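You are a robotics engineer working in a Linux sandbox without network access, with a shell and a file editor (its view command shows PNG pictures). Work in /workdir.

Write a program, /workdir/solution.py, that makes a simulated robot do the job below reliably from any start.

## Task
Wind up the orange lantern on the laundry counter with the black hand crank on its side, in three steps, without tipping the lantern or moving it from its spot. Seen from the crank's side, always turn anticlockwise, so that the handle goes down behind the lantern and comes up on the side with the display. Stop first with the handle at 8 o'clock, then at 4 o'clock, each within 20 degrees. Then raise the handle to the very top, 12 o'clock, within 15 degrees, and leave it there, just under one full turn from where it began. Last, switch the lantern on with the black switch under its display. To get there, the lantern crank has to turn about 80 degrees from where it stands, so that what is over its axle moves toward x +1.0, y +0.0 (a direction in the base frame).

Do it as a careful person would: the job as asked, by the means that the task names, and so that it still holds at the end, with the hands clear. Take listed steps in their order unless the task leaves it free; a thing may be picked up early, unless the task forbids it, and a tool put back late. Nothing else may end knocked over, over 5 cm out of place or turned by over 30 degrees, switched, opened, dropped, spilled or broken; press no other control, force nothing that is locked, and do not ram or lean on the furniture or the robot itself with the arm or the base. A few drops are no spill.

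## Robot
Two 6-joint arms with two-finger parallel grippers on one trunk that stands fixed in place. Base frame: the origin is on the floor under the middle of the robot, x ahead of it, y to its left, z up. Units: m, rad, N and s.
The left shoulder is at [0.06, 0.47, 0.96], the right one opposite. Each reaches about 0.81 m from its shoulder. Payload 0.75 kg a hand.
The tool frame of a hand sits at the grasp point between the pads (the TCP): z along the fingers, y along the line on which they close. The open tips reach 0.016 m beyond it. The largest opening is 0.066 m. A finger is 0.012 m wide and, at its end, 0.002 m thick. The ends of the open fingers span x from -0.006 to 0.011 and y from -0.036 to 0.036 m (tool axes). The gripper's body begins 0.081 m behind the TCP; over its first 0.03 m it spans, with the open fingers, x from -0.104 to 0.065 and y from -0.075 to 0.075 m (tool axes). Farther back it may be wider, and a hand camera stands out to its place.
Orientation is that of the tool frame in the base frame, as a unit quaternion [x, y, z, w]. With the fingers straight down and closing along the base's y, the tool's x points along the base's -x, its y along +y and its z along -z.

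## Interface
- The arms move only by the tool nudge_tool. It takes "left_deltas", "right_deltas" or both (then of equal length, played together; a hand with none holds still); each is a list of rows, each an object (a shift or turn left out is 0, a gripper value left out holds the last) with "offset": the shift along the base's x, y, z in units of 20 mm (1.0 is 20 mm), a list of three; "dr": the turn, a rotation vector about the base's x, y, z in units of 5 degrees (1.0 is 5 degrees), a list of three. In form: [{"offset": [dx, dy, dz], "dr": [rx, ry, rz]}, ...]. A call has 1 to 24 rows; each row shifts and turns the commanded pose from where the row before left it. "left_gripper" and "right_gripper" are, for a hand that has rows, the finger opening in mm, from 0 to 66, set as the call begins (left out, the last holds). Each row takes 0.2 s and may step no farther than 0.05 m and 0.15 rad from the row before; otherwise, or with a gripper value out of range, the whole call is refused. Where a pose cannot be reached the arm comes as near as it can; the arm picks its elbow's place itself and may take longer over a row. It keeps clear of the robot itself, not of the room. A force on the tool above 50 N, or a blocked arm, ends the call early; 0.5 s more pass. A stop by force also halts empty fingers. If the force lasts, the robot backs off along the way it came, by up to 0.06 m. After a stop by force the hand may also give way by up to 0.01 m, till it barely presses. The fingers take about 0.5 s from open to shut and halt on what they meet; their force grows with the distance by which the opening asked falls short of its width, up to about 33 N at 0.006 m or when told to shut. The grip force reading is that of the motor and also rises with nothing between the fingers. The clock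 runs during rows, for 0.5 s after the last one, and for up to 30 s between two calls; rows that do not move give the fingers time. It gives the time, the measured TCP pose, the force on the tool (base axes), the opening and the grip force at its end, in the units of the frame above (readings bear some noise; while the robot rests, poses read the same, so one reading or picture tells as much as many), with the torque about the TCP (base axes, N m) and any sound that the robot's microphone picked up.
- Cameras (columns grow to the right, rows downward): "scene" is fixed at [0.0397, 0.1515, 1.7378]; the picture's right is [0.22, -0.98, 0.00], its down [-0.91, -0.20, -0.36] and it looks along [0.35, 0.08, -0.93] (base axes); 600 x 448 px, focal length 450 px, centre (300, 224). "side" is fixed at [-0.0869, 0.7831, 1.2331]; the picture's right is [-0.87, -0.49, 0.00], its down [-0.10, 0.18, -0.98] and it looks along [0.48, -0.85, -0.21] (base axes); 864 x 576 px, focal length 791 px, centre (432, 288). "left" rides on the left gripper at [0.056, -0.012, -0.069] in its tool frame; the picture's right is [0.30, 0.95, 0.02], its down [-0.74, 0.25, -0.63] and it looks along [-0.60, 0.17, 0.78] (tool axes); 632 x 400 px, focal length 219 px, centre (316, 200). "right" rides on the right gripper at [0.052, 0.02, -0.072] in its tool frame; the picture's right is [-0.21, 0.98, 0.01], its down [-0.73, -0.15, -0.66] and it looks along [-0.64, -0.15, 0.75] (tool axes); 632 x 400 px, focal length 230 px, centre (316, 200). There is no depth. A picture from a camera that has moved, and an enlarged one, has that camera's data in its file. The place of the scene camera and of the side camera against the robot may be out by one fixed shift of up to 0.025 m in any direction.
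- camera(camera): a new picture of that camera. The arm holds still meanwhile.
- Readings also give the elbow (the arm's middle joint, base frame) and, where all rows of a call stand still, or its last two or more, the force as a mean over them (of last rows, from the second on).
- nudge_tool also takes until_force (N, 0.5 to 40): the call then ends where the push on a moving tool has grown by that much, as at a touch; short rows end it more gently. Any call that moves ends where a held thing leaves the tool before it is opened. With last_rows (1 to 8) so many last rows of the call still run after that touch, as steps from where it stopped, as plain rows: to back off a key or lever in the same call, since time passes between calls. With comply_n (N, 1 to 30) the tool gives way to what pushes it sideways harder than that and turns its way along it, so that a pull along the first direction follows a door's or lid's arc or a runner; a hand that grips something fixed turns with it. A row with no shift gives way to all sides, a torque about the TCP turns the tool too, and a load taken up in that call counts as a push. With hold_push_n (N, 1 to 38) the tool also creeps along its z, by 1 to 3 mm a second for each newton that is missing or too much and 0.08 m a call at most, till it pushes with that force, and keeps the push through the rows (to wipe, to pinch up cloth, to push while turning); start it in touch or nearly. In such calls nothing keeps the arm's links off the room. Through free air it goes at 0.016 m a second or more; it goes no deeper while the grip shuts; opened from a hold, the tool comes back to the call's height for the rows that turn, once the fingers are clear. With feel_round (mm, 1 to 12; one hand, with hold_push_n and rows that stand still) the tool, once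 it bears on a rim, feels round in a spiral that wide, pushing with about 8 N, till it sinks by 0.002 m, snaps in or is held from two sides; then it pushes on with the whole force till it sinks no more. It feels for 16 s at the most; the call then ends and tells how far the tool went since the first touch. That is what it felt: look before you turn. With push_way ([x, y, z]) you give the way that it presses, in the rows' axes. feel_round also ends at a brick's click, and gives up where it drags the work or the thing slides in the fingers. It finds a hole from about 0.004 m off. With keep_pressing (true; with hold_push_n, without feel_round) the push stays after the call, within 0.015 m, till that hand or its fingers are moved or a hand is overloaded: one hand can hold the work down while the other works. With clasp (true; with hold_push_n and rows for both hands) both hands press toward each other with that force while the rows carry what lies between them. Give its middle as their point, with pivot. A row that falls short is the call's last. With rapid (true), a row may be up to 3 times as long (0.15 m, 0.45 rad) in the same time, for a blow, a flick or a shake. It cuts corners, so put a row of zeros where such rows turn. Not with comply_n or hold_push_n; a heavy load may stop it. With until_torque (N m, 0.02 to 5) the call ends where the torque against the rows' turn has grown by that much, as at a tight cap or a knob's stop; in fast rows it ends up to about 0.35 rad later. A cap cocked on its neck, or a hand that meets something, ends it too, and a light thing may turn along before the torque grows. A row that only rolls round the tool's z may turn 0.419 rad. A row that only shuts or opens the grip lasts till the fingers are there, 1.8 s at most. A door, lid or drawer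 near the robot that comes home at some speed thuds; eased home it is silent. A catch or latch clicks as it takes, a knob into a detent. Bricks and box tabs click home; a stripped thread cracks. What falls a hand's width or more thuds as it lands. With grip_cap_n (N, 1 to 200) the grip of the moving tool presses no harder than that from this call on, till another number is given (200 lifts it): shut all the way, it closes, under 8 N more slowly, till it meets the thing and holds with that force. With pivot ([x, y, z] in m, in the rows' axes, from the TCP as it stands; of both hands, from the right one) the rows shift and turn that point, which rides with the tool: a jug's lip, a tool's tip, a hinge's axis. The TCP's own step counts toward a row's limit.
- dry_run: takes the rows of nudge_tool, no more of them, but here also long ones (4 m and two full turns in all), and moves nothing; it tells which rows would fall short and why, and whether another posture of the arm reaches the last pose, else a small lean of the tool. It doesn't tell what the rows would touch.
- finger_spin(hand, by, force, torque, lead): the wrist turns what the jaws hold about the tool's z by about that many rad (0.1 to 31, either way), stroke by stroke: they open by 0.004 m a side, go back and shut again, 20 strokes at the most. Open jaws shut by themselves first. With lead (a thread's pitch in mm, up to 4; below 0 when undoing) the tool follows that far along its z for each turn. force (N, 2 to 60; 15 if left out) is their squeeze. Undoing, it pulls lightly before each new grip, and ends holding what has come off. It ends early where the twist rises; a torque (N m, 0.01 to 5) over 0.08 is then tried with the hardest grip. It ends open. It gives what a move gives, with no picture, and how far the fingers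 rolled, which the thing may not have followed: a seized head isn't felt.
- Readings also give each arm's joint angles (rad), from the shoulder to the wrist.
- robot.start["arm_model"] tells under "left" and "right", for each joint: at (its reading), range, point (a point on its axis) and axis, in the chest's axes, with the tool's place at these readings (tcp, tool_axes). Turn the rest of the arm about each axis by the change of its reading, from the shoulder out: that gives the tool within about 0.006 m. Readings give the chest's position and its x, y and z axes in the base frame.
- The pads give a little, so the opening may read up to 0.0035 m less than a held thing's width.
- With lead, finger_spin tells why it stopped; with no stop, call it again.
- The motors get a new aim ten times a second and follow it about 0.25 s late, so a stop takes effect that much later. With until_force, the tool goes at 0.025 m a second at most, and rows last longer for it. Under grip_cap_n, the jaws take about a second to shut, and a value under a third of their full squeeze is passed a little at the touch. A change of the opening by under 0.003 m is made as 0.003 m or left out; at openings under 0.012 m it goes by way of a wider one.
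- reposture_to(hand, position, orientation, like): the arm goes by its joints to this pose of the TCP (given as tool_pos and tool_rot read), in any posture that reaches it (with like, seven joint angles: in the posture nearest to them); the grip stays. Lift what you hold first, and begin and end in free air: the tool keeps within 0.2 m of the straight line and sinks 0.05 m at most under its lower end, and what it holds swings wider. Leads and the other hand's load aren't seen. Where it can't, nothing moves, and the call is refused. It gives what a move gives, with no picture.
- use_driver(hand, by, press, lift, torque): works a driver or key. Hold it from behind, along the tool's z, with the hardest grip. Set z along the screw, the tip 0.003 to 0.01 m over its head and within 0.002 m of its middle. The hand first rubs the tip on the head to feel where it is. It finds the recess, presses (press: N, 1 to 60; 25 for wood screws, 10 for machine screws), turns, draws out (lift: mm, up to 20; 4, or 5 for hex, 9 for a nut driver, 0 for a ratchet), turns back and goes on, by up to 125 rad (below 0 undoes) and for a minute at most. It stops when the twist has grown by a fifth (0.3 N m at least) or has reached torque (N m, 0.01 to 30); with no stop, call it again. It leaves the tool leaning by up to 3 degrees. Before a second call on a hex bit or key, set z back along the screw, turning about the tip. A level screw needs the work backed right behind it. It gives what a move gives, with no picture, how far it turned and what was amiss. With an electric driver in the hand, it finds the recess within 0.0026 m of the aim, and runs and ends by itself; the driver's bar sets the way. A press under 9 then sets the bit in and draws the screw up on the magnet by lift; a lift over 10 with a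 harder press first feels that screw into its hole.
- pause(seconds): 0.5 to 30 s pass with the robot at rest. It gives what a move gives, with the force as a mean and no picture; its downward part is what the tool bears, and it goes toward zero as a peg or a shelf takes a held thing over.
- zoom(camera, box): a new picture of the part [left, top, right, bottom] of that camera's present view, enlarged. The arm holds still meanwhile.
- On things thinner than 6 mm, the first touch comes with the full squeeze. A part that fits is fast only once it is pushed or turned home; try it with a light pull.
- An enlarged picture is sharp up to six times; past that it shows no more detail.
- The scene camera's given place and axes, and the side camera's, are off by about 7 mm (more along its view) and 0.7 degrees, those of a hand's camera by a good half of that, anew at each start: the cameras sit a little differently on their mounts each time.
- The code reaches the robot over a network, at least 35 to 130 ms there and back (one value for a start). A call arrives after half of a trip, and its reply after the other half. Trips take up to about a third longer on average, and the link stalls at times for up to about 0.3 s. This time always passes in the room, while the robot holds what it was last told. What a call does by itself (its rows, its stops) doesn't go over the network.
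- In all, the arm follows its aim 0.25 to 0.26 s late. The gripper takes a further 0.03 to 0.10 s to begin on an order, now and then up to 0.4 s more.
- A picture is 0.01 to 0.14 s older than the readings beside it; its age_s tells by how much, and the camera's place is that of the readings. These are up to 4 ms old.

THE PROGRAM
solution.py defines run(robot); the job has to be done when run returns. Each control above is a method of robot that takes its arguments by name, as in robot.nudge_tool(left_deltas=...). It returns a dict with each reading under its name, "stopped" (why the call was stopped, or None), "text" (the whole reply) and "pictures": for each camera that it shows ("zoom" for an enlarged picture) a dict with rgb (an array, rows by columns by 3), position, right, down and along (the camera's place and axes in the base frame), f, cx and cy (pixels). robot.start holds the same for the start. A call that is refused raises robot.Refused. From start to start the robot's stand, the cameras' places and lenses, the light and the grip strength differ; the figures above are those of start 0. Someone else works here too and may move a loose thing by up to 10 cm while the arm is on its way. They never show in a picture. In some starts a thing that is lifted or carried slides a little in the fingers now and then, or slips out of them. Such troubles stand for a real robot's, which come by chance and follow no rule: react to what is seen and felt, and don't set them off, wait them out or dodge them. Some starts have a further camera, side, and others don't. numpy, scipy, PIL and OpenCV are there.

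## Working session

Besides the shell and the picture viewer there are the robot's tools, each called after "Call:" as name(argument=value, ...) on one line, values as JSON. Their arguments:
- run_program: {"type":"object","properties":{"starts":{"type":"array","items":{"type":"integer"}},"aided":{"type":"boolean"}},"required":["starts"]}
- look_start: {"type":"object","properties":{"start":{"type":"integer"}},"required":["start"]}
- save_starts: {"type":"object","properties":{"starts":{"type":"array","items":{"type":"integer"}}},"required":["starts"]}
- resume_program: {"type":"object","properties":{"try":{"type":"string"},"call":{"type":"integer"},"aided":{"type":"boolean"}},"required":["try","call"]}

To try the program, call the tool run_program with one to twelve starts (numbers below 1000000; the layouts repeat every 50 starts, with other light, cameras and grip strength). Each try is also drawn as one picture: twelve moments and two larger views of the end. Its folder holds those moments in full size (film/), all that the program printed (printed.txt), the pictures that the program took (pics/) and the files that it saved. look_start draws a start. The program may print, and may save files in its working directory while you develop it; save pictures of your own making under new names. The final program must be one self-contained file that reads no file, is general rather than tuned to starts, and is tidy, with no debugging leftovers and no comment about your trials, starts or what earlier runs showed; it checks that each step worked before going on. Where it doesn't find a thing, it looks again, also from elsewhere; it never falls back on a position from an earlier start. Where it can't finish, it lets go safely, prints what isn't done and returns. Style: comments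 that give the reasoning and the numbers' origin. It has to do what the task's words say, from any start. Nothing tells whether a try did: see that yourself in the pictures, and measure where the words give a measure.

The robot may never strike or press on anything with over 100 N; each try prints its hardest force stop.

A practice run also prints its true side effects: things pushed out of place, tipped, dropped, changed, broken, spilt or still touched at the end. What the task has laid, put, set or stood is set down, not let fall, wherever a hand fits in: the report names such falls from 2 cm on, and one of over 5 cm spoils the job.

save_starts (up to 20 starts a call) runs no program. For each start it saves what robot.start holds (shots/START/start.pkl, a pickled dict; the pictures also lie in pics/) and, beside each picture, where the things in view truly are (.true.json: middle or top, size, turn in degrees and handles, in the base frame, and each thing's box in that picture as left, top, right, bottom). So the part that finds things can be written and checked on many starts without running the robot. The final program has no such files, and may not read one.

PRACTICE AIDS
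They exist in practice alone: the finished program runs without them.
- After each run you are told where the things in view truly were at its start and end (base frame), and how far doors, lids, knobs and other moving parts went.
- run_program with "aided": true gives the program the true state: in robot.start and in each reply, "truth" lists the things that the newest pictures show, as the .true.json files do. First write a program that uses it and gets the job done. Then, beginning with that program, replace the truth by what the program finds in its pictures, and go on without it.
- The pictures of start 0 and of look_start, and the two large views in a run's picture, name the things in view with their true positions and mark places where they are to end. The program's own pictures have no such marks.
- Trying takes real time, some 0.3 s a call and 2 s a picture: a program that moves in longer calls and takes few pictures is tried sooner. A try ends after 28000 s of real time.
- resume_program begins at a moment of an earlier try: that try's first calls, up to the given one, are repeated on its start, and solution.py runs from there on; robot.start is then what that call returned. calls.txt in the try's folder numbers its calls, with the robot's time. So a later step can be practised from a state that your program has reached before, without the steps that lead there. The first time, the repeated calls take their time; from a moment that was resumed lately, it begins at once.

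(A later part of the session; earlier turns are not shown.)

Call:
run_program(starts=[4,7,22,9,27,15,23,12], aided=true)

```text
start 4: the program ran to its end; ended at 210 s after 116 calls; force stops 0; side effects: none; picture: runs/031_start4/film.png
truly, at the start (base frame, m): lantern crank middle [0.428, 0.119, 0.979], turned to 40.0 degrees (shut 0.0, open 360.0); lantern switch middle [0.427, 0.025, 0.917], turned to -10.0 degrees (shut -10.0, open 10.0); wind-up lantern middle [0.459, 0.062, 0.984], turned -41.0 degrees; canvas shoe middle [0.418, -0.27, 0.91], turned -5.0 degrees; shoe dryer button middle [0.519, -0.312, 0.893], slid to -0.0 (shut 0.0, open 0.003)
truly, at the end (base frame, m): lantern crank middle [0.41, 0.099, 0.987], turned to 353.3 degrees (shut 0.0, open 360.0); lantern switch middle [0.426, 0.024, 0.918], turned to 10.0 degrees (shut -10.0, open 10.0); wind-up lantern middle [0.459, 0.062, 0.984], turned -41.0 degrees; canvas shoe middle [0.418, -0.27, 0.91], turned -5.0 degrees; shoe dryer button middle [0.519, -0.312, 0.893], slid to -0.0 (shut 0.0, open 0.003); shoe dryer middle [0.69, -0.207, 0.943], turned -92.0 degrees
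truly, parts that move: lantern crank turns from 0 (shut) to 360 (open) degrees: 40 at the start, 40 to 353.3 on the way, 353.3 at the end; lantern switch turns from -10 (shut) to 10 (open) degrees: -10 at the start, -10 to 10 on the way, 10 at the end; shoe dryer button slides from 0 (shut) to 3 (open) mm: -0 at the start, -0 to -0 on the way, -0 at the end; sewing drawer slides from 0 (shut) to 390 (open) mm: 48.5 at the start, 48.5 to 48.5 on the way, 48.5 at the end
{'tilt': 0, 'back': 0.9, 'top': 353.3, 'shift': 0, 'yaw': 0, 't': 209.6} || crank 353.3 sw 10.0 d[0 0] yaw +0 tilt 0 [] ['pressed 9 [-53.8   0.5  59.7] ']

start 7: the program ran to its end; ended at 256 s after 143 calls; force stops 0; side effects: none; picture: runs/031_start7/film.png
truly, at the start (base frame, m): lantern crank middle [0.446, 0.126, 0.996], turned to 40.0 degrees (shut 0.0, open 360.0); lantern switch middle [0.453, 0.032, 0.935], turned to -10.0 degrees (shut -10.0, open 10.0); wind-up lantern middle [0.483, 0.072, 1.001], turned -36.0 degrees; canvas shoe middle [0.461, -0.284, 0.927], turned -1.0 degrees; hand towel middle [0.521, 0.542, 0.951], its own corners [[0.35, 0.514, 0.834], [0.672, 0.536, 0.823], [0.683, 0.552, 0.855], [0.367, 0.561, 0.835]], 12% lying open
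truly, at the end (base frame, m): lantern crank middle [0.431, 0.102, 1.004], turned to 355.3 degrees (shut 0.0, open 360.0); lantern switch middle [0.455, 0.029, 0.935], turned to 10.0 degrees (shut -10.0, open 10.0); wind-up lantern middle [0.483, 0.07, 1.001], turned -34.0 degrees; canvas shoe middle [0.461, -0.284, 0.927], turned -1.0 degrees; tea towel middle [0.66, 0.463, 1.204], its own corners [[0.516, 0.455, 1.101], [0.79, 0.451, 1.11], [0.798, 0.481, 1.102], [0.526, 0.475, 1.112]], 12% lying open; hand towel middle [0.521, 0.542, 0.951], its own corners [[0.35, 0.514, 0.834], [0.672, 0.536, 0.823], [0.683, 0.552, 0.855], [0.367, 0.561, 0.835]], 12% lying open
truly, parts that move: lantern crank turns from 0 (shut) to 360 (open) degrees: 40 at the start, 39.8 to 355.3 on the way, 355.3 at the end; lantern switch turns from -10 (shut) to 10 (open) degrees: -10 at the start, -10 to 10 on the way, 10 at the end; shoe dryer button slides from 0 (shut) to 3 (open) mm: -0 at the start, -0 to -0 on the way, -0 at the end; sewing drawer slides from 0 (shut) to 390 (open) mm: 62.7 at the start, 62.7 to 62.7 on the way, 62.7 at the end; tweezers arm turns from 0 (shut) to 3 (open) degrees: -0 at the start, -0 to -0 on the way, -0 at the end
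{'tilt': 0, 'back': 0.2, 'top': 355.3, 'shift': 2, 'yaw': 2.0, 't': 256.3} || crank 355.3 sw 10.0 d[ 0 -2] yaw +2 tilt 0 [] ['pressed 18 [-50.3  -0.4  67.9]']

start 22: the program ran to its end; ended at 224 s after 118 calls; force stops 0; side effects: none; picture: runs/031_start22/film.png
truly, at the start (base frame, m): lantern crank middle [0.455, 0.067, 0.994], turned to 40.0 degrees (shut 0.0, open 360.0); lantern switch middle [0.446, -0.026, 0.932], turned to -10.0 degrees (shut -10.0, open 10.0); wind-up lantern middle [0.482, 0.008, 0.999], turned -46.0 degrees; canvas shoe middle [0.426, -0.328, 0.925], turned -7.0 degrees; shoe dryer button middle [0.525, -0.373, 0.908], slid to -0.0 (shut 0.0, open 0.003)
truly, at the end (base frame, m): lantern crank middle [0.437, 0.052, 1.002], turned to 357.0 degrees (shut 0.0, open 360.0); lantern switch middle [0.445, -0.025, 0.933], turned to 10.0 degrees (shut -10.0, open 10.0); wind-up lantern middle [0.48, 0.009, 0.999], turned -46.0 degrees; canvas shoe middle [0.426, -0.328, 0.925], turned -7.0 degrees; shoe dryer button middle [0.525, -0.373, 0.908], slid to -0.0 (shut 0.0, open 0.003); tea towel middle [0.699, 0.396, 1.201], its own corners [[0.555, 0.402, 1.098], [0.827, 0.371, 1.107], [0.837, 0.399, 1.1], [0.567, 0.421, 1.109]], 12% lying open
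truly, parts that move: lantern crank turns from 0 (shut) to 360 (open) degrees: 40 at the start, 40 to 357 on the way, 357 at the end; lantern switch turns from -10 (shut) to 10 (open) degrees: -10 at the start, -10 to 10 on the way, 10 at the end; shoe dryer button slides from 0 (shut) to 3 (open) mm: -0 at the start, -0 to -0 on the way, -0 at the end; sewing drawer slides from 0 (shut) to 390 (open) mm: 0 at the start, 0 to 0 on the way, 0 at the end
{'tilt': 0, 'back': 0.1, 'top': 357.0, 'shift': 2, 'yaw': 0, 't': 224.0} || crank 357.0 sw 10.0 d[-2  1] yaw +0 tilt 0 [] ['pressed 3 [-54.7  -0.5  60. ] ']

start 9: the program ran to its end; ended at 175 s after 103 calls; force stops 0; side effects: none; picture: runs/031_start9/film.png
truly, at the start (base frame, m): lantern crank middle [0.525, 0.051, 0.982], turned to 40.0 degrees (shut 0.0, open 360.0); lantern switch middle [0.455, -0.011, 0.921], turned to -10.0 degrees (shut -10.0, open 10.0); wind-up lantern middle [0.504, -0.01, 0.987], turned -89.0 degrees; canvas shoe middle [0.471, -0.35, 0.913], turned -3.0 degrees; hand towel middle [0.557, 0.474, 0.938], its own corners [[0.385, 0.451, 0.82], [0.707, 0.463, 0.809], [0.719, 0.479, 0.841], [0.403, 0.497, 0.821]], 12% lying open; shoe dryer button middle [0.573, -0.388, 0.896], slid to -0.0 (shut 0.0, open 0.003)
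truly, at the end (base frame, m): lantern crank middle [0.531, 0.053, 0.942], turned to 114.6 degrees (shut 0.0, open 360.0); lantern switch middle [0.452, -0.01, 0.921], turned to -10.0 degrees (shut -10.0, open 10.0); wind-up lantern middle [0.502, -0.008, 0.987], turned -88.0 degrees; canvas shoe middle [0.471, -0.35, 0.913], turned -3.0 degrees; shoe dryer button middle [0.573, -0.388, 0.896], slid to -0.0 (shut 0.0, open 0.003); tea towel middle [0.693, 0.391, 1.19], its own corners [[0.549, 0.387, 1.087], [0.822, 0.375, 1.096], [0.831, 0.404, 1.089], [0.559, 0.407, 1.098]], 12% lying open
truly, parts that move: lantern crank turns from 0 (shut) to 360 (open) degrees: 40 at the start, 40 to 114.6 on the way, 114.6 at the end; lantern switch turns from -10 (shut) to 10 (open) degrees: -10 at the start, -10 to -10 on the way, -10 at the end; shoe dryer button slides from 0 (shut) to 3 (open) mm: -0 at the start, -0 to -0 on the way, -0 at the end; sewing drawer slides from 0 (shut) to 390 (open) mm: 0 at the start, 0 to 0 on the way, 0 at the end
Letting go: the left arm was held up on its way
While letting go: the left arm was held up on its way
Letting go: the left arm was held up on its way
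While letting go: the left arm was held up on its way
Letting go: the left arm was held up on its way
While letting go: the left arm was held up on its way
Not done
{'tilt': 0, 'back': 4.3, 'top': 114.6, 'shift': 3, 'yaw': 1.0, 't': 174.8} || crank 114.6 sw -10.0 d[-2  2] yaw +1 tilt 0 [] []

start 27: the program ran to its end; ended at 320 s after 173 calls; force stops 0; side effects: none; picture: runs/031_start27/film.png
truly, at the start (base frame, m): lantern crank middle [0.485, 0.045, 0.995], turned to 40.0 degrees (shut 0.0, open 360.0); lantern switch middle [0.393, 0.063, 0.934], turned to -10.0 degrees (shut -10.0, open 10.0); wind-up lantern middle [0.424, 0.024, 1.0], turned -142.0 degrees; canvas shoe middle [0.361, -0.307, 0.926], turned -9.0 degrees; hand towel middle [0.536, 0.503, 0.951], its own corners [[0.363, 0.499, 0.833], [0.685, 0.476, 0.822], [0.698, 0.49, 0.854], [0.386, 0.543, 0.834]], 12% lying open; shoe dryer button middle [0.459, -0.356, 0.909], slid to -0.0 (shut 0.0, open 0.003); tea towel middle [0.663, 0.406, 1.203], its own corners [[0.519, 0.417, 1.1], [0.79, 0.376, 1.109], [0.801, 0.404, 1.102], [0.532, 0.436, 1.111]], 12% lying open; shoe dryer middle [0.637, -0.264, 0.959], turned -96.0 degrees
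truly, at the end (base frame, m): lantern crank middle [0.47, 0.065, 1.003], turned to 354.9 degrees (shut 0.0, open 360.0); lantern switch middle [0.393, 0.064, 0.934], turned to 10.0 degrees (shut -10.0, open 10.0); wind-up lantern middle [0.424, 0.025, 1.0], turned -142.0 degrees; canvas shoe middle [0.361, -0.307, 0.926], turned -9.0 degrees; shoe dryer button middle [0.459, -0.356, 0.909], slid to -0.0 (shut 0.0, open 0.003); tea towel middle [0.663, 0.406, 1.203], its own corners [[0.519, 0.417, 1.1], [0.79, 0.376, 1.109], [0.801, 0.404, 1.102], [0.532, 0.436, 1.111]], 12% lying open; hand towel middle [0.536, 0.503, 0.951], its own corners [[0.363, 0.499, 0.833], [0.685, 0.476, 0.822], [0.698, 0.49, 0.854], [0.386, 0.543, 0.834]], 12% lying open; shoe dryer middle [0.637, -0.264, 0.959], turned -96.0 degrees
truly, parts that move: lantern crank turns from 0 (shut) to 360 (open) degrees: 40 at the start, 40 to 354.9 on the way, 354.9 at the end; lantern switch turns from -10 (shut) to 10 (open) degrees: -10 at the start, -10 to 10 on the way, 10 at the end; shoe dryer button slides from 0 (shut) to 3 (open) mm: -0 at the start, -0 to -0 on the way, -0 at the end; sewing drawer slides from 0 (shut) to 390 (open) mm: 0 at the start, 0 to 0 on the way, 0 at the end
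{'tilt': 0, 'back': 2.4, 'top': 354.9, 'shift': 1, 'yaw': 0, 't': 319.7} || crank 354.9 sw 10.0 d[0 1] yaw +0 tilt 0 [] ['pressed 0 [-52.3  -0.1  59.3] ']

start 15: the program ran to its end; ended at 192 s after 101 calls; force stops 0; side effects: none; picture: runs/031_start15/film.png
truly, at the start (base frame, m): lantern crank middle [0.418, 0.173, 0.988], turned to 40.0 degrees (shut 0.0, open 360.0); lantern switch middle [0.342, 0.119, 0.927], turned to -10.0 degrees (shut -10.0, open 10.0); left loafer middle [0.389, -0.583, 0.919], turned 3.0 degrees; hand towel middle [0.459, 0.59, 0.944], its own corners [[0.286, 0.571, 0.826], [0.609, 0.576, 0.815], [0.621, 0.592, 0.847], [0.306, 0.617, 0.827]], 12% lying open; tea towel middle [0.593, 0.504, 1.196], its own corners [[0.449, 0.503, 1.093], [0.722, 0.485, 1.102], [0.731, 0.515, 1.095], [0.46, 0.523, 1.104]], 12% lying open; shoe dryer button middle [0.456, -0.272, 0.902], slid to -0.0 (shut 0.0, open 0.003); canvas shoe middle [0.355, -0.232, 0.919], turned -4.0 degrees; right loafer middle [0.679, -0.496, 0.919], turned -89.0 degrees; shoe polisher switch middle [0.592, -0.717, 0.992], turned to -10.0 degrees (shut -10.0, open 10.0); wind-up lantern middle [0.391, 0.115, 0.993], turned -95.0 degrees; bead scoop middle [0.354, -0.831, 0.903], turned 174.0 degrees; shoe polisher middle [0.655, -0.816, 0.992], turned -91.0 degrees; shoe dryer middle [0.626, -0.165, 0.952], turned -91.0 degrees
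truly, at the end (base frame, m): lantern crank middle [0.394, 0.175, 0.996], turned to 354.9 degrees (shut 0.0, open 360.0); lantern switch middle [0.342, 0.119, 0.927], turned to 10.0 degrees (shut -10.0, open 10.0); wind-up lantern middle [0.391, 0.115, 0.993], turned -95.0 degrees; canvas shoe middle [0.355, -0.232, 0.919], turned -4.0 degrees; shoe dryer button middle [0.456, -0.272, 0.902], slid to -0.0 (shut 0.0, open 0.003); tea towel middle [0.593, 0.504, 1.196], its own corners [[0.449, 0.503, 1.093], [0.722, 0.485, 1.102], [0.731, 0.515, 1.095], [0.46, 0.523, 1.104]], 12% lying open; hand towel middle [0.459, 0.59, 0.944], its own corners [[0.286, 0.571, 0.826], [0.609, 0.576, 0.815], [0.621, 0.592, 0.847], [0.306, 0.617, 0.827]], 12% lying open; shoe dryer middle [0.626, -0.165, 0.952], turned -91.0 degrees
truly, parts that move: lantern crank turns from 0 (shut) to 360 (open) degrees: 40 at the start, 39.3 to 354.9 on the way, 354.9 at the end; lantern switch turns from -10 (shut) to 10 (open) degrees: -10 at the start, -10 to 10 on the way, 10 at the end; shoe dryer button slides from 0 (shut) to 3 (open) mm: -0 at the start, -0 to -0 on the way, -0 at the end; shoe polisher switch turns from -10 (shut) to 10 (open) degrees: -10 at the start, -10 to -10 on the way, -10 at the end; sewing drawer slides from 0 (shut) to 390 (open) mm: 0 at the start, 0 to 0 on the way, 0 at the end
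{'tilt': 0, 'back': 1.5, 'top': 354.9, 'shift': 0, 'yaw': 0, 't': 192.2} || crank 354.9 sw 10.0 d[0 0] yaw +0 tilt 0 [] ['pressed 0 [-53.3  -0.3  58.2] ']

start 23: the program ran to its end; ended at 206 s after 107 calls; force stops 0; side effects: none; picture: runs/031_start23/film.png
truly, at the start (base frame, m): lantern crank middle [0.454, 0.212, 0.979], turned to 40.0 degrees (shut 0.0, open 360.0); lantern switch middle [0.391, 0.143, 0.918], turned to -10.0 degrees (shut -10.0, open 10.0); left loafer middle [0.51, -0.547, 0.91], turned 8.0 degrees; wind-up lantern middle [0.44, 0.149, 0.984], turned -83.0 degrees; canvas shoe middle [0.445, -0.201, 0.91], turned 1.0 degrees; shoe dryer button middle [0.55, -0.232, 0.893], slid to -0.0 (shut 0.0, open 0.003); hand towel middle [0.476, 0.627, 0.935], its own corners [[0.306, 0.592, 0.817], [0.627, 0.626, 0.807], [0.638, 0.643, 0.838], [0.322, 0.64, 0.818]], 12% lying open; bead scoop middle [0.497, -0.797, 0.894], turned 179.0 degrees; shoe polisher switch middle [0.724, -0.663, 0.983], turned to -10.0 degrees (shut -10.0, open 10.0); right loafer middle [0.791, -0.435, 0.91], turned -84.0 degrees; tea towel middle [0.617, 0.553, 1.187], its own corners [[0.474, 0.54, 1.084], [0.748, 0.546, 1.093], [0.754, 0.576, 1.086], [0.483, 0.56, 1.095]], 12% lying open
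truly, at the end (base frame, m): lantern crank middle [0.431, 0.209, 0.987], turned to 356.6 degrees (shut 0.0, open 360.0); lantern switch middle [0.391, 0.144, 0.919], turned to 10.0 degrees (shut -10.0, open 10.0); wind-up lantern middle [0.44, 0.149, 0.984], turned -84.0 degrees; canvas shoe middle [0.445, -0.201, 0.91], turned 1.0 degrees; shoe dryer button middle [0.55, -0.232, 0.893], slid to -0.0 (shut 0.0, open 0.003); tea towel middle [0.617, 0.553, 1.187], its own corners [[0.474, 0.54, 1.084], [0.748, 0.546, 1.093], [0.754, 0.576, 1.086], [0.483, 0.56, 1.095]], 12% lying open; hand towel middle [0.476, 0.627, 0.935], its own corners [[0.306, 0.592, 0.817], [0.627, 0.626, 0.807], [0.638, 0.643, 0.838], [0.322, 0.64, 0.818]], 12% lying open
truly, parts that move: lantern crank turns from 0 (shut) to 360 (open) degrees: 40 at the start, 40 to 356.6 on the way, 356.6 at the end; lantern switch turns from -10 (shut) to 10 (open) degrees: -10 at the start, -10 to 10 on the way, 10 at the end; shoe dryer button slides from 0 (shut) to 3 (open) mm: -0 at the start, -0 to -0 on the way, -0 at the end; shoe polisher switch turns from -10 (shut) to 10 (open) degrees: -10 at the start, -10 to -10 on the way, -10 at the end; sewing drawer slides from 0 (shut) to 390 (open) mm: 0 at the start, 0 to 0 on the way, 0 at the end
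{'tilt': 0, 'back': 0.3, 'top': 356.6, 'shift': 1, 'yaw': 1.0, 't': 206.1} || crank 356.6 sw 10.0 d[0 0] yaw -1 tilt 0 [] ['pressed 0 [-53.1   0.1  58.2] ']

start 12: the program ran to its end; ended at 282 s after 149 calls; force stops 0; side effects: none; picture: runs/031_start12/film.png
truly, at the start (base frame, m): lantern crank middle [0.497, 0.122, 0.983], turned to 40.0 degrees (shut 0.0, open 360.0); lantern switch middle [0.405, 0.137, 0.921], turned to -10.0 degrees (shut -10.0, open 10.0); wind-up lantern middle [0.437, 0.099, 0.987], turned -139.0 degrees; hand towel middle [0.489, 0.572, 0.938], its own corners [[0.317, 0.547, 0.82], [0.639, 0.562, 0.81], [0.651, 0.579, 0.842], [0.335, 0.594, 0.821]], 12% lying open; canvas shoe middle [0.42, -0.287, 0.913], turned -1.0 degrees; tea towel middle [0.625, 0.49, 1.19], its own corners [[0.482, 0.485, 1.087], [0.755, 0.475, 1.096], [0.764, 0.505, 1.089], [0.492, 0.505, 1.098]], 12% lying open
truly, at the end (base frame, m): lantern crank middle [0.48, 0.141, 0.99], turned to 353.1 degrees (shut 0.0, open 360.0); lantern switch middle [0.404, 0.136, 0.922], turned to 10.0 degrees (shut -10.0, open 10.0); wind-up lantern middle [0.437, 0.099, 0.987], turned -139.0 degrees; canvas shoe middle [0.42, -0.287, 0.913], turned -1.0 degrees; shoe dryer button middle [0.512, -0.29, 0.896], slid to -0.0 (shut 0.0, open 0.003); tea towel middle [0.625, 0.49, 1.19], its own corners [[0.482, 0.485, 1.087], [0.755, 0.475, 1.096], [0.764, 0.505, 1.089], [0.492, 0.505, 1.098]], 12% lying open; hand towel middle [0.489, 0.572, 0.938], its own corners [[0.317, 0.547, 0.82], [0.639, 0.562, 0.81], [0.651, 0.579, 0.842], [0.335, 0.594, 0.821]], 12% lying open
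truly, parts that move: lantern crank turns from 0 (shut) to 360 (open) degrees: 40 at the start, 40 to 353.1 on the way, 353.1 at the end; lantern switch turns from -10 (shut) to 10 (open) degrees: -10 at the start, -10 to 10 on the way, 10 at the end; sewing drawer slides from 0 (shut) to 390 (open) mm: 43 at the start, 43 to 43 on the way, 43 at the end; shoe dryer button slides from 0 (shut) to 3 (open) mm: -0 at the start, -0 to -0 on the way, -0 at the end
{'tilt': 0, 'back': 0.7, 'top': 353.1, 'shift': 0, 'yaw': 0, 't': 281.9} || crank 353.1 sw 10.0 d[0 0] yaw +0 tilt 0 [] ['pressed 0 [-52.    0.9  58.9] ']
```

```bash
cd /workdir && grep -v ' pic' runs/031_start9/trace.txt | sed -n '9,75p' | cut -c1-130 | tr -s ' '; echo; grep -B14 '# pressed' runs/031_start7/trace.txt | cut -c1-130
```

```text
# held [-0.9, 0.3, 29.0] [1.1 0.4 1.1] || crank 40.0 sw -10.0 d[0 0] yaw +0 tilt 0
 27.4 l 3 {'left_gripper': 40.0} err [ 1.2 1. -0.3] [ 0.4 -0.8 1.3] F [-12 13 -11] w 0.04 || crank 40.0 sw -10.0 d[0 0] yaw +0
STROKE 38/118:40 e9 False
 41.4 l 43 err [-0.6 -1.2 -4.6] [ 0.4 0.7 -0.3] F [-6 2 7] w 0.04 || crank 40.0 sw -10.0 d[0 0] yaw +0 tilt 0
 44.7 l 9 err [ 0.4 -0.6 2.1] [-0.2 -0.5 0. ] F [-13 10 3] w 0.04 || crank 40.0 sw -10.0 d[0 0] yaw +0 tilt 0
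 46.6 l 2 err [-1.4 -2.3 1. ] [-0.1 -0.1 -0.4] F [-13 9 5] w 0.04 || crank 40.0 sw -10.0 d[0 0] yaw +0 tilt 0
 47.6 l 2 err [-1.3 -2.2 1. ] [-0.1 -0.2 -0.3] F [-12 8 4] w 0.04 || crank 40.0 sw -10.0 d[0 0] yaw +0 tilt 0
 48.6 l 2 err [ 0.5 -0.7 0. ] [-0.2 0.1 -0.1] F [-8 5 4] w 0.04 || crank 40.0 sw -10.0 d[0 0] yaw +0 tilt 0
 50.2 l 4 {'left_gripper': 0} err [ 0.5 -0.8 0.1] [-0.2 0.1 -0.1] F [-12 7 7] w 0.0164 || crank 40.3 sw -10.0 d[0 0] yaw +0 
 51.4 l 3 err [ 0.7 -0.6 0.1] [-0.4 0.5 -0.3] F [ 3 -5 -1] w 0.0164 || crank 48.1 sw -10.0 d[ 0 -1] yaw -1 tilt 0
 aimed 8.0 turned 8.5 rolled 8.9 est 49.2 P [7. 0. 0.] felt [9. 0.1 0.4] r 46.0 a 74.6
 52.7 l 3 err [-0.1 -0.8 3.8] [-1.1 0.7 -0.4] F [ 2 -4 0] w 0.0155 || crank 51.0 sw -10.0 d[ 1 -1] yaw -1 tilt 0
 aimed 16.5 turned 12.7 rolled 18.0 est 53.3 P [ 6.8 -0.1 -0.2] felt [ 8.9 0.5 -0.2] r 47.5 a 74.4
 53.9 l 3 err [-0.1 -0.7 5.2] [-1.1 0.6 -0.1] F [-7 0 4] w 0.0149 || crank 52.5 sw -10.0 d[ 1 -1] yaw -1 tilt 0
 aimed 20.7 turned 15.2 rolled 26.9 est 55.9 P [ 8.3 -0.3 -0.1] felt [11.6 -2.1 -0.3] r 47.9 a 74.5
 55.1 l 3 err [ 1.1 -0.5 3.4] [-0.8 0. 0. ] F [-4 -3 4] w 0.0149 || crank 57.8 sw -10.0 d[ 1 -1] yaw -1 tilt 0
 aimed 23.2 turned 20.2 rolled 35.4 est 60.9 P [10.5 0.7 0. ] felt [12.1 -3.9 2.3] r 47.9 a 74.7
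 56.3 l 3 err [ 2. -0. 1.] [-0.9 0.2 0.4] F [ 0 -6 3] w 0.0149 || crank 65.8 sw -10.0 d[ 0 -1] yaw -1 tilt 0
 aimed 28.2 turned 28.0 rolled 44.0 est 68.7 P [11.7 2.6 -1.1] felt [11.3 -4.8 4.3] r 47.6 a 75.1
 57.6 l 3 err [ 1.7 0.3 -0.1] [-0.8 0.5 0.6] F [-3 0 3] w 0.0149 || crank 74.6 sw -10.0 d[0 0] yaw -1 tilt 0
 aimed 36.0 turned 36.6 rolled 53.0 est 77.2 P [11.8 5. -3.3] felt [12.4 -1.8 -0.6] r 47.0 a 75.5
 59.1 l 4 err [ 2. 0.1 -1.4] [-1.1 0.9 0.7] F [-8 2 13] w 0.0149 || crank 80.0 sw -10.0 d[0 0] yaw -1 tilt 0
 aimed 40.1 turned 42.2 rolled 57.6 est 82.8 P [11.6 5.9 -3. ] felt [13.9 -4.3 2. ] r 47.2 a 75.3
 60.5 l 4 err [ 2.1 0.2 -1.7] [-1. 1.2 0.8] F [-1 0 0] w 0.0146 || crank 80.6 sw -10.0 d[0 0] yaw -1 tilt 0
 61.9 l 3 {'left_gripper': 40.0} err [ 2.5 0.3 -1.1] [-1.2 1.1 0.9] F [-3 3 1] w 0.0397 || crank 80.6 sw -10.0 d[0 0] yaw -1 
# sweep q0.66 crank 81.3 sup 0.55 83 || crank 80.6 sw -10.0 d[0 0] yaw -1 tilt 0
STROKE 42/82:19 e11 True
 66.8 l 6 err [2.3 1. 1.7] [-0.3 -0.1 0.3] F [ 3 -2 5] w 0.0397 || crank 80.6 sw -10.0 d[0 0] yaw -1 tilt 0
 68.7 l 2 err [1. 0.6 1.5] [-0. -0.3 0.2] F [0 0 5] w 0.0397 || crank 80.6 sw -10.0 d[0 0] yaw -1 tilt 0
 70.7 l 4 {'left_gripper': 0} err [ 0.1 -0.2 0.2] [ 0.1 -0.1 -0.3] F [-1 1 5] w 0.0158 || crank 80.6 sw -10.0 d[0 0] yaw -1 til
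 71.9 l 3 err [0.5 0.3 5.5] [-1.5 0.4 0.3] F [-2 0 3] w 0.0152 || crank 80.6 sw -10.0 d[0 0] yaw -1 tilt 0
 aimed 8.0 turned 1.2 rolled 8.8 est 82.5 P [7. 0. 0.] felt [10.5 -1.9 -0.2] r 46.0 a 76.1
 73.1 l 3 err [1.4 0.4 1.1] [-1.1 1. 0.7] F [-2 -1 4] w 0.0152 || crank 87.3 sw -10.0 d[0 0] yaw -1 tilt 0
 aimed 9.2 turned 7.9 rolled 18.2 est 89.3 P [9.7 1. 0.1] felt [12.3 -1.6 0.3] r 46.5 a 76.2
 74.8 l 4 err [1.9 0.6 1.9] [-1.6 1.3 1. ] F [-7 4 12] w 0.0149 || crank 91.9 sw -10.0 d[0 0] yaw +0 tilt 0
 aimed 15.9 turned 13.4 rolled 27.9 est 94.8 P [10.2 1.8 -0.1] felt [14.2 -2.8 1.9] r 46.8 a 76.4
 76.0 l 3 err [2.2 0.9 3.6] [-0.8 -6.3 0.4] F [-1 -3 11] w 0.0146 || crank 93.4 sw -10.0 d[0 0] yaw +0 tilt 0
 aimed 19.4 turned 14.7 rolled 27.9 est 96.0 P [11.2 3.2 -1. ] felt [11.3 -0.5 2.2] r 46.7 a 76.7
 77.2 l 3 err [ 0.5 2.6 -2.3] [-2. -3.9 1.7] F [ 0 -1 12] w 0.0143 || crank 99.8 sw -10.0 d[-2 1] yaw +0 tilt 0
 aimed 19.4 turned 22.2 rolled 28.9 est 103.6 P [13.1 3.4 -2.1] felt [12.7 -1.7 0.6] r 46.0 a 78.4
 78.6 l 4 err [ 0.4 3.7 -4.5] [-2. -9.1 2.3] F [ 13 -12 0] w 0.0139 || crank 102.5 sw -10.0 d[-2 2] yaw +0 tilt 0
 80.0 l 3 {'left_gripper': 40.0} err [ 0.3 3.6 -4.1] [-2.2 -9.3 2.3] F [ 8 -6 0] w 0.0397 || crank 102.5 sw -10.0 d[-2 2] yaw 
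# sweep q0.63 crank 103.2 sup 0.50 116 || crank 102.5 sw -10.0 d[-2 2] yaw +0 tilt 0
STROKE 34/78:17 e6 True
 84.3 l 7 err [-0.9 1.7 -0.1] [-1.4 -5.1 0.7] F [ 2 -3 6] w 0.0397 || crank 102.5 sw -10.0 d[-2 2] yaw +0 tilt 0
 86.3 l 3 err [-0.7 4.3 -1. ] [-1. -5. 0.5] F [-2 0 -6] w 0.0397 || crank 102.5 sw -10.0 d[-2 2] yaw +0 tilt 0
 87.3 l 2 err [ 0.2 3.4 -3.7] [-0.1 -4.1 0.4] F [ -1 1 -10] w 0.0397 || crank 102.5 sw -10.0 d[-2 2] yaw +0 tilt 0
 88.3 l 2 err [2.6 2.4 2. ] [ 0.3 -4.4 0.6] F [ -2 3 -10] w 0.0397 || crank 102.5 sw -10.0 d[-2 2] yaw +0 tilt 0
 89.3 l 2 err [3.4 1.7 4.9] [ 0.3 -4.4 0.6] F [ 0 0 -10] w 0.0397 || crank 102.5 sw -10.0 d[-2 2] yaw +0 tilt 0
 90.3 l 2 err [3.4 1.7 5. ] [ 0.3 -4.5 0.5] F [ 0 2 -9] w 0.0397 || crank 102.5 sw -10.0 d[-2 2] yaw +0 tilt 0
 91.8 l 4 {'left_gripper': 0} err [3.6 1.7 3.5] [ 0.6 -4.1 0.4] F [-1 1 -3] w 0.0152 || crank 98.2 sw -10.0 d[-2 2] yaw +1 tilt
 93.3 l 4 err [ 2.1 -0. 5.9] [-0.3 -3.7 0.9] F [ 2 -1 0] w 0.0149 || crank 98.2 sw -10.0 d[-2 2] yaw +1 tilt 0
 aimed 8.0 turned 0.7 rolled 4.7 est 103.9 P [7. 0. 0.] felt [ 8.8 -0. 0. ] r 48.5 a 77.6
 94.5 l 3 err [2.5 0.1 5.8] [-0.1 -3.8 1.3] F [ 3 -2 0] w 0.0146 || crank 98.3 sw -10.0 d[-3 2] yaw +1 tilt 0
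 aimed 8.7 turned 1.3 rolled 9.3 est 104.6 P [ 9.9 0. -0. ] felt [10. -1.9 1.7] r 48.9 a 77.8
 95.7 l 3 err [3.1 0.4 5.7] [-0. -4.1 2. ] F [ 2 -3 2] w 0.0143 || crank 98.3 sw -10.0 d[-3 2] yaw +1 tilt 0
 aimed 9.3 turned 2.0 rolled 13.6 est 105.2 P [12.9 1. -0.8] felt [12.3 -0.6 2.7] r 49.4 a 78.0
 96.8 l 3 err [2.9 0.5 3.7] [ 0.3 -4. 2.2] F [ 2 -1 4] w 0.0139 || crank 100.9 sw -10.0 d[-3 2] yaw +1 tilt 0
 aimed 10.0 turned 4.9 rolled 18.1 est 108.1 P [15.8 1.3 -2.2] felt [14.6 0.5 0.6] r 49.5 a 78.1
 98.0 l 3 err [2.7 0.3 2.9] [ 0.5 -4.7 2.7] F [1 0 6] w 0.0139 || crank 104.6 sw -10.0 d[-3 2] yaw +1 tilt 0
 aimed 12.9 turned 8.6 rolled 21.8 est 111.8 P [17.9 1. -2.5] felt [15.4 1.3 0.8] r 49.3 a 78.0
 99.4 l 4 err [3.5 0.7 3.2] [ 1.6 -9.5 3.9] F [ 8 -7 1] w 0.0139 || crank 104.6 sw -10.0 d[-3 2] yaw +1 tilt 0
101.2 l 3 {'left_gripper': 40.0} err [5.2 2.4 3.6] [ 1.6 -9.5 4.2] F [ 4 -4 -3] w 0.04 || crank 104.6 sw -10.0 d[-3 2] yaw +1 ti
# sweep q0.61 crank 105.2 sup 0.55 108 || crank 104.6 sw -10.0 d[-3 2] yaw +1 tilt 0
STROKE 38/74:15 e6 True
105.6 l 7 err [1.6 2.3 5.5] [ 0.1 -4.8 0.5] F [ 4 -2 7] w 0.04 || crank 104.6 sw -10.0 d[-3 2] yaw +1 tilt 0
107.4 l 2 err [1.7 0.1 6.2] [ 0.7 -4.6 0.3] F [-12 8 2] w 0.04 || crank 104.6 sw -10.0 d[-3 2] yaw +1 tilt 0

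221.1 l 3 {'left_gripper': 0} err [ 1.4 -0.9 -2.6] [ 0.1 -0.1 -0.5] F [-8 16  1] w 0.0 || crank 355.3 sw -10.0 d[ 0 -2] yaw +2 til
222.5 l 4  err [ 0.2  1.4 -7.9] [ 0.7  0.3 -0.2] F [  7 -20  -7] w 0.0 || crank 355.3 sw -10.0 d[ 0 -2] yaw +2 tilt 0
   pic 26 q0.46 n172 [ 0.5  0.8 -0.3] [-0.1 -0.1  0.1  0. ] crank 355.7 sup 0.00 0 chi 1 || crank 355.3 sw -10.0 d[ 0 -2] yaw +2 t
224.2 l 2  err [-0.1  0.2 -3.1] [0.1 0.1 0. ] F [  6 -20  -8] w 0.0 || crank 355.3 sw -10.0 d[ 0 -2] yaw +2 tilt 0
225.2 l 2  err [ 0.6  0.7 -2.6] [0.2 0.1 0. ] F [  4 -13  -8] w 0.0 || crank 355.3 sw -10.0 d[ 0 -2] yaw +2 tilt 0
226.2 l 2  err [ 0.3  0.5 -1.5] [ 0.3  0.  -0.1] F [  4 -10  -7] w 0.0 || crank 355.3 sw -10.0 d[ 0 -2] yaw +2 tilt 0
227.3 l 3  err [-4.2 -5.6  3.9] [-0.2 -0.1 -0.4] F [  5 -22  -7] w 0.0 || crank 355.3 sw -9.8 d[ 0 -2] yaw +2 tilt 0
228.3 l 2  err [-3.6 -4.7  5.5] [-0.4 -0.3 -0.5] F [  3 -19  -6] w 0.0 || crank 355.3 sw -9.7 d[ 0 -2] yaw +2 tilt 0
229.3 l 2  err [-2.9 -4.3  6.3] [-0.7 -0.2 -0.4] F [  4 -21  -5] w 0.0 || crank 355.3 sw -9.7 d[ 0 -2] yaw +2 tilt 0
230.3 l 2  err [-2.4 -3.7  7.2] [-0.7 -0.4 -0.6] F [  1 -22   0] w 0.0 || crank 355.3 sw -9.5 d[ 0 -2] yaw +2 tilt 0
231.2 l 2  err [-2.4 -3.6  7.9] [-0.9 -0.4 -0.4] F [ -2 -24   0] w 0.0 || crank 355.3 sw -9.3 d[ 0 -2] yaw +2 tilt 0
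232.2 l 2  err [-1.6 -3.1  8.9] [-1.  -0.6 -0.3] F [ -3 -23  -3] w 0.0 || crank 355.3 sw -9.1 d[ 0 -2] yaw +2 tilt 0
NOTE None {'heard': 'click'}
233.2 l 2  err [ 0.6  0.1 10.3] [-0.8 -0.8  0.3] F [ -7 -19  -3] w 0.0 || crank 355.3 sw 10.0 d[ 0 -2] yaw +2 tilt 0
# pressed 18 [-50.3  -0.4  67.9] || crank 355.3 sw 10.0 d[ 0 -2] yaw +2 tilt 0
```

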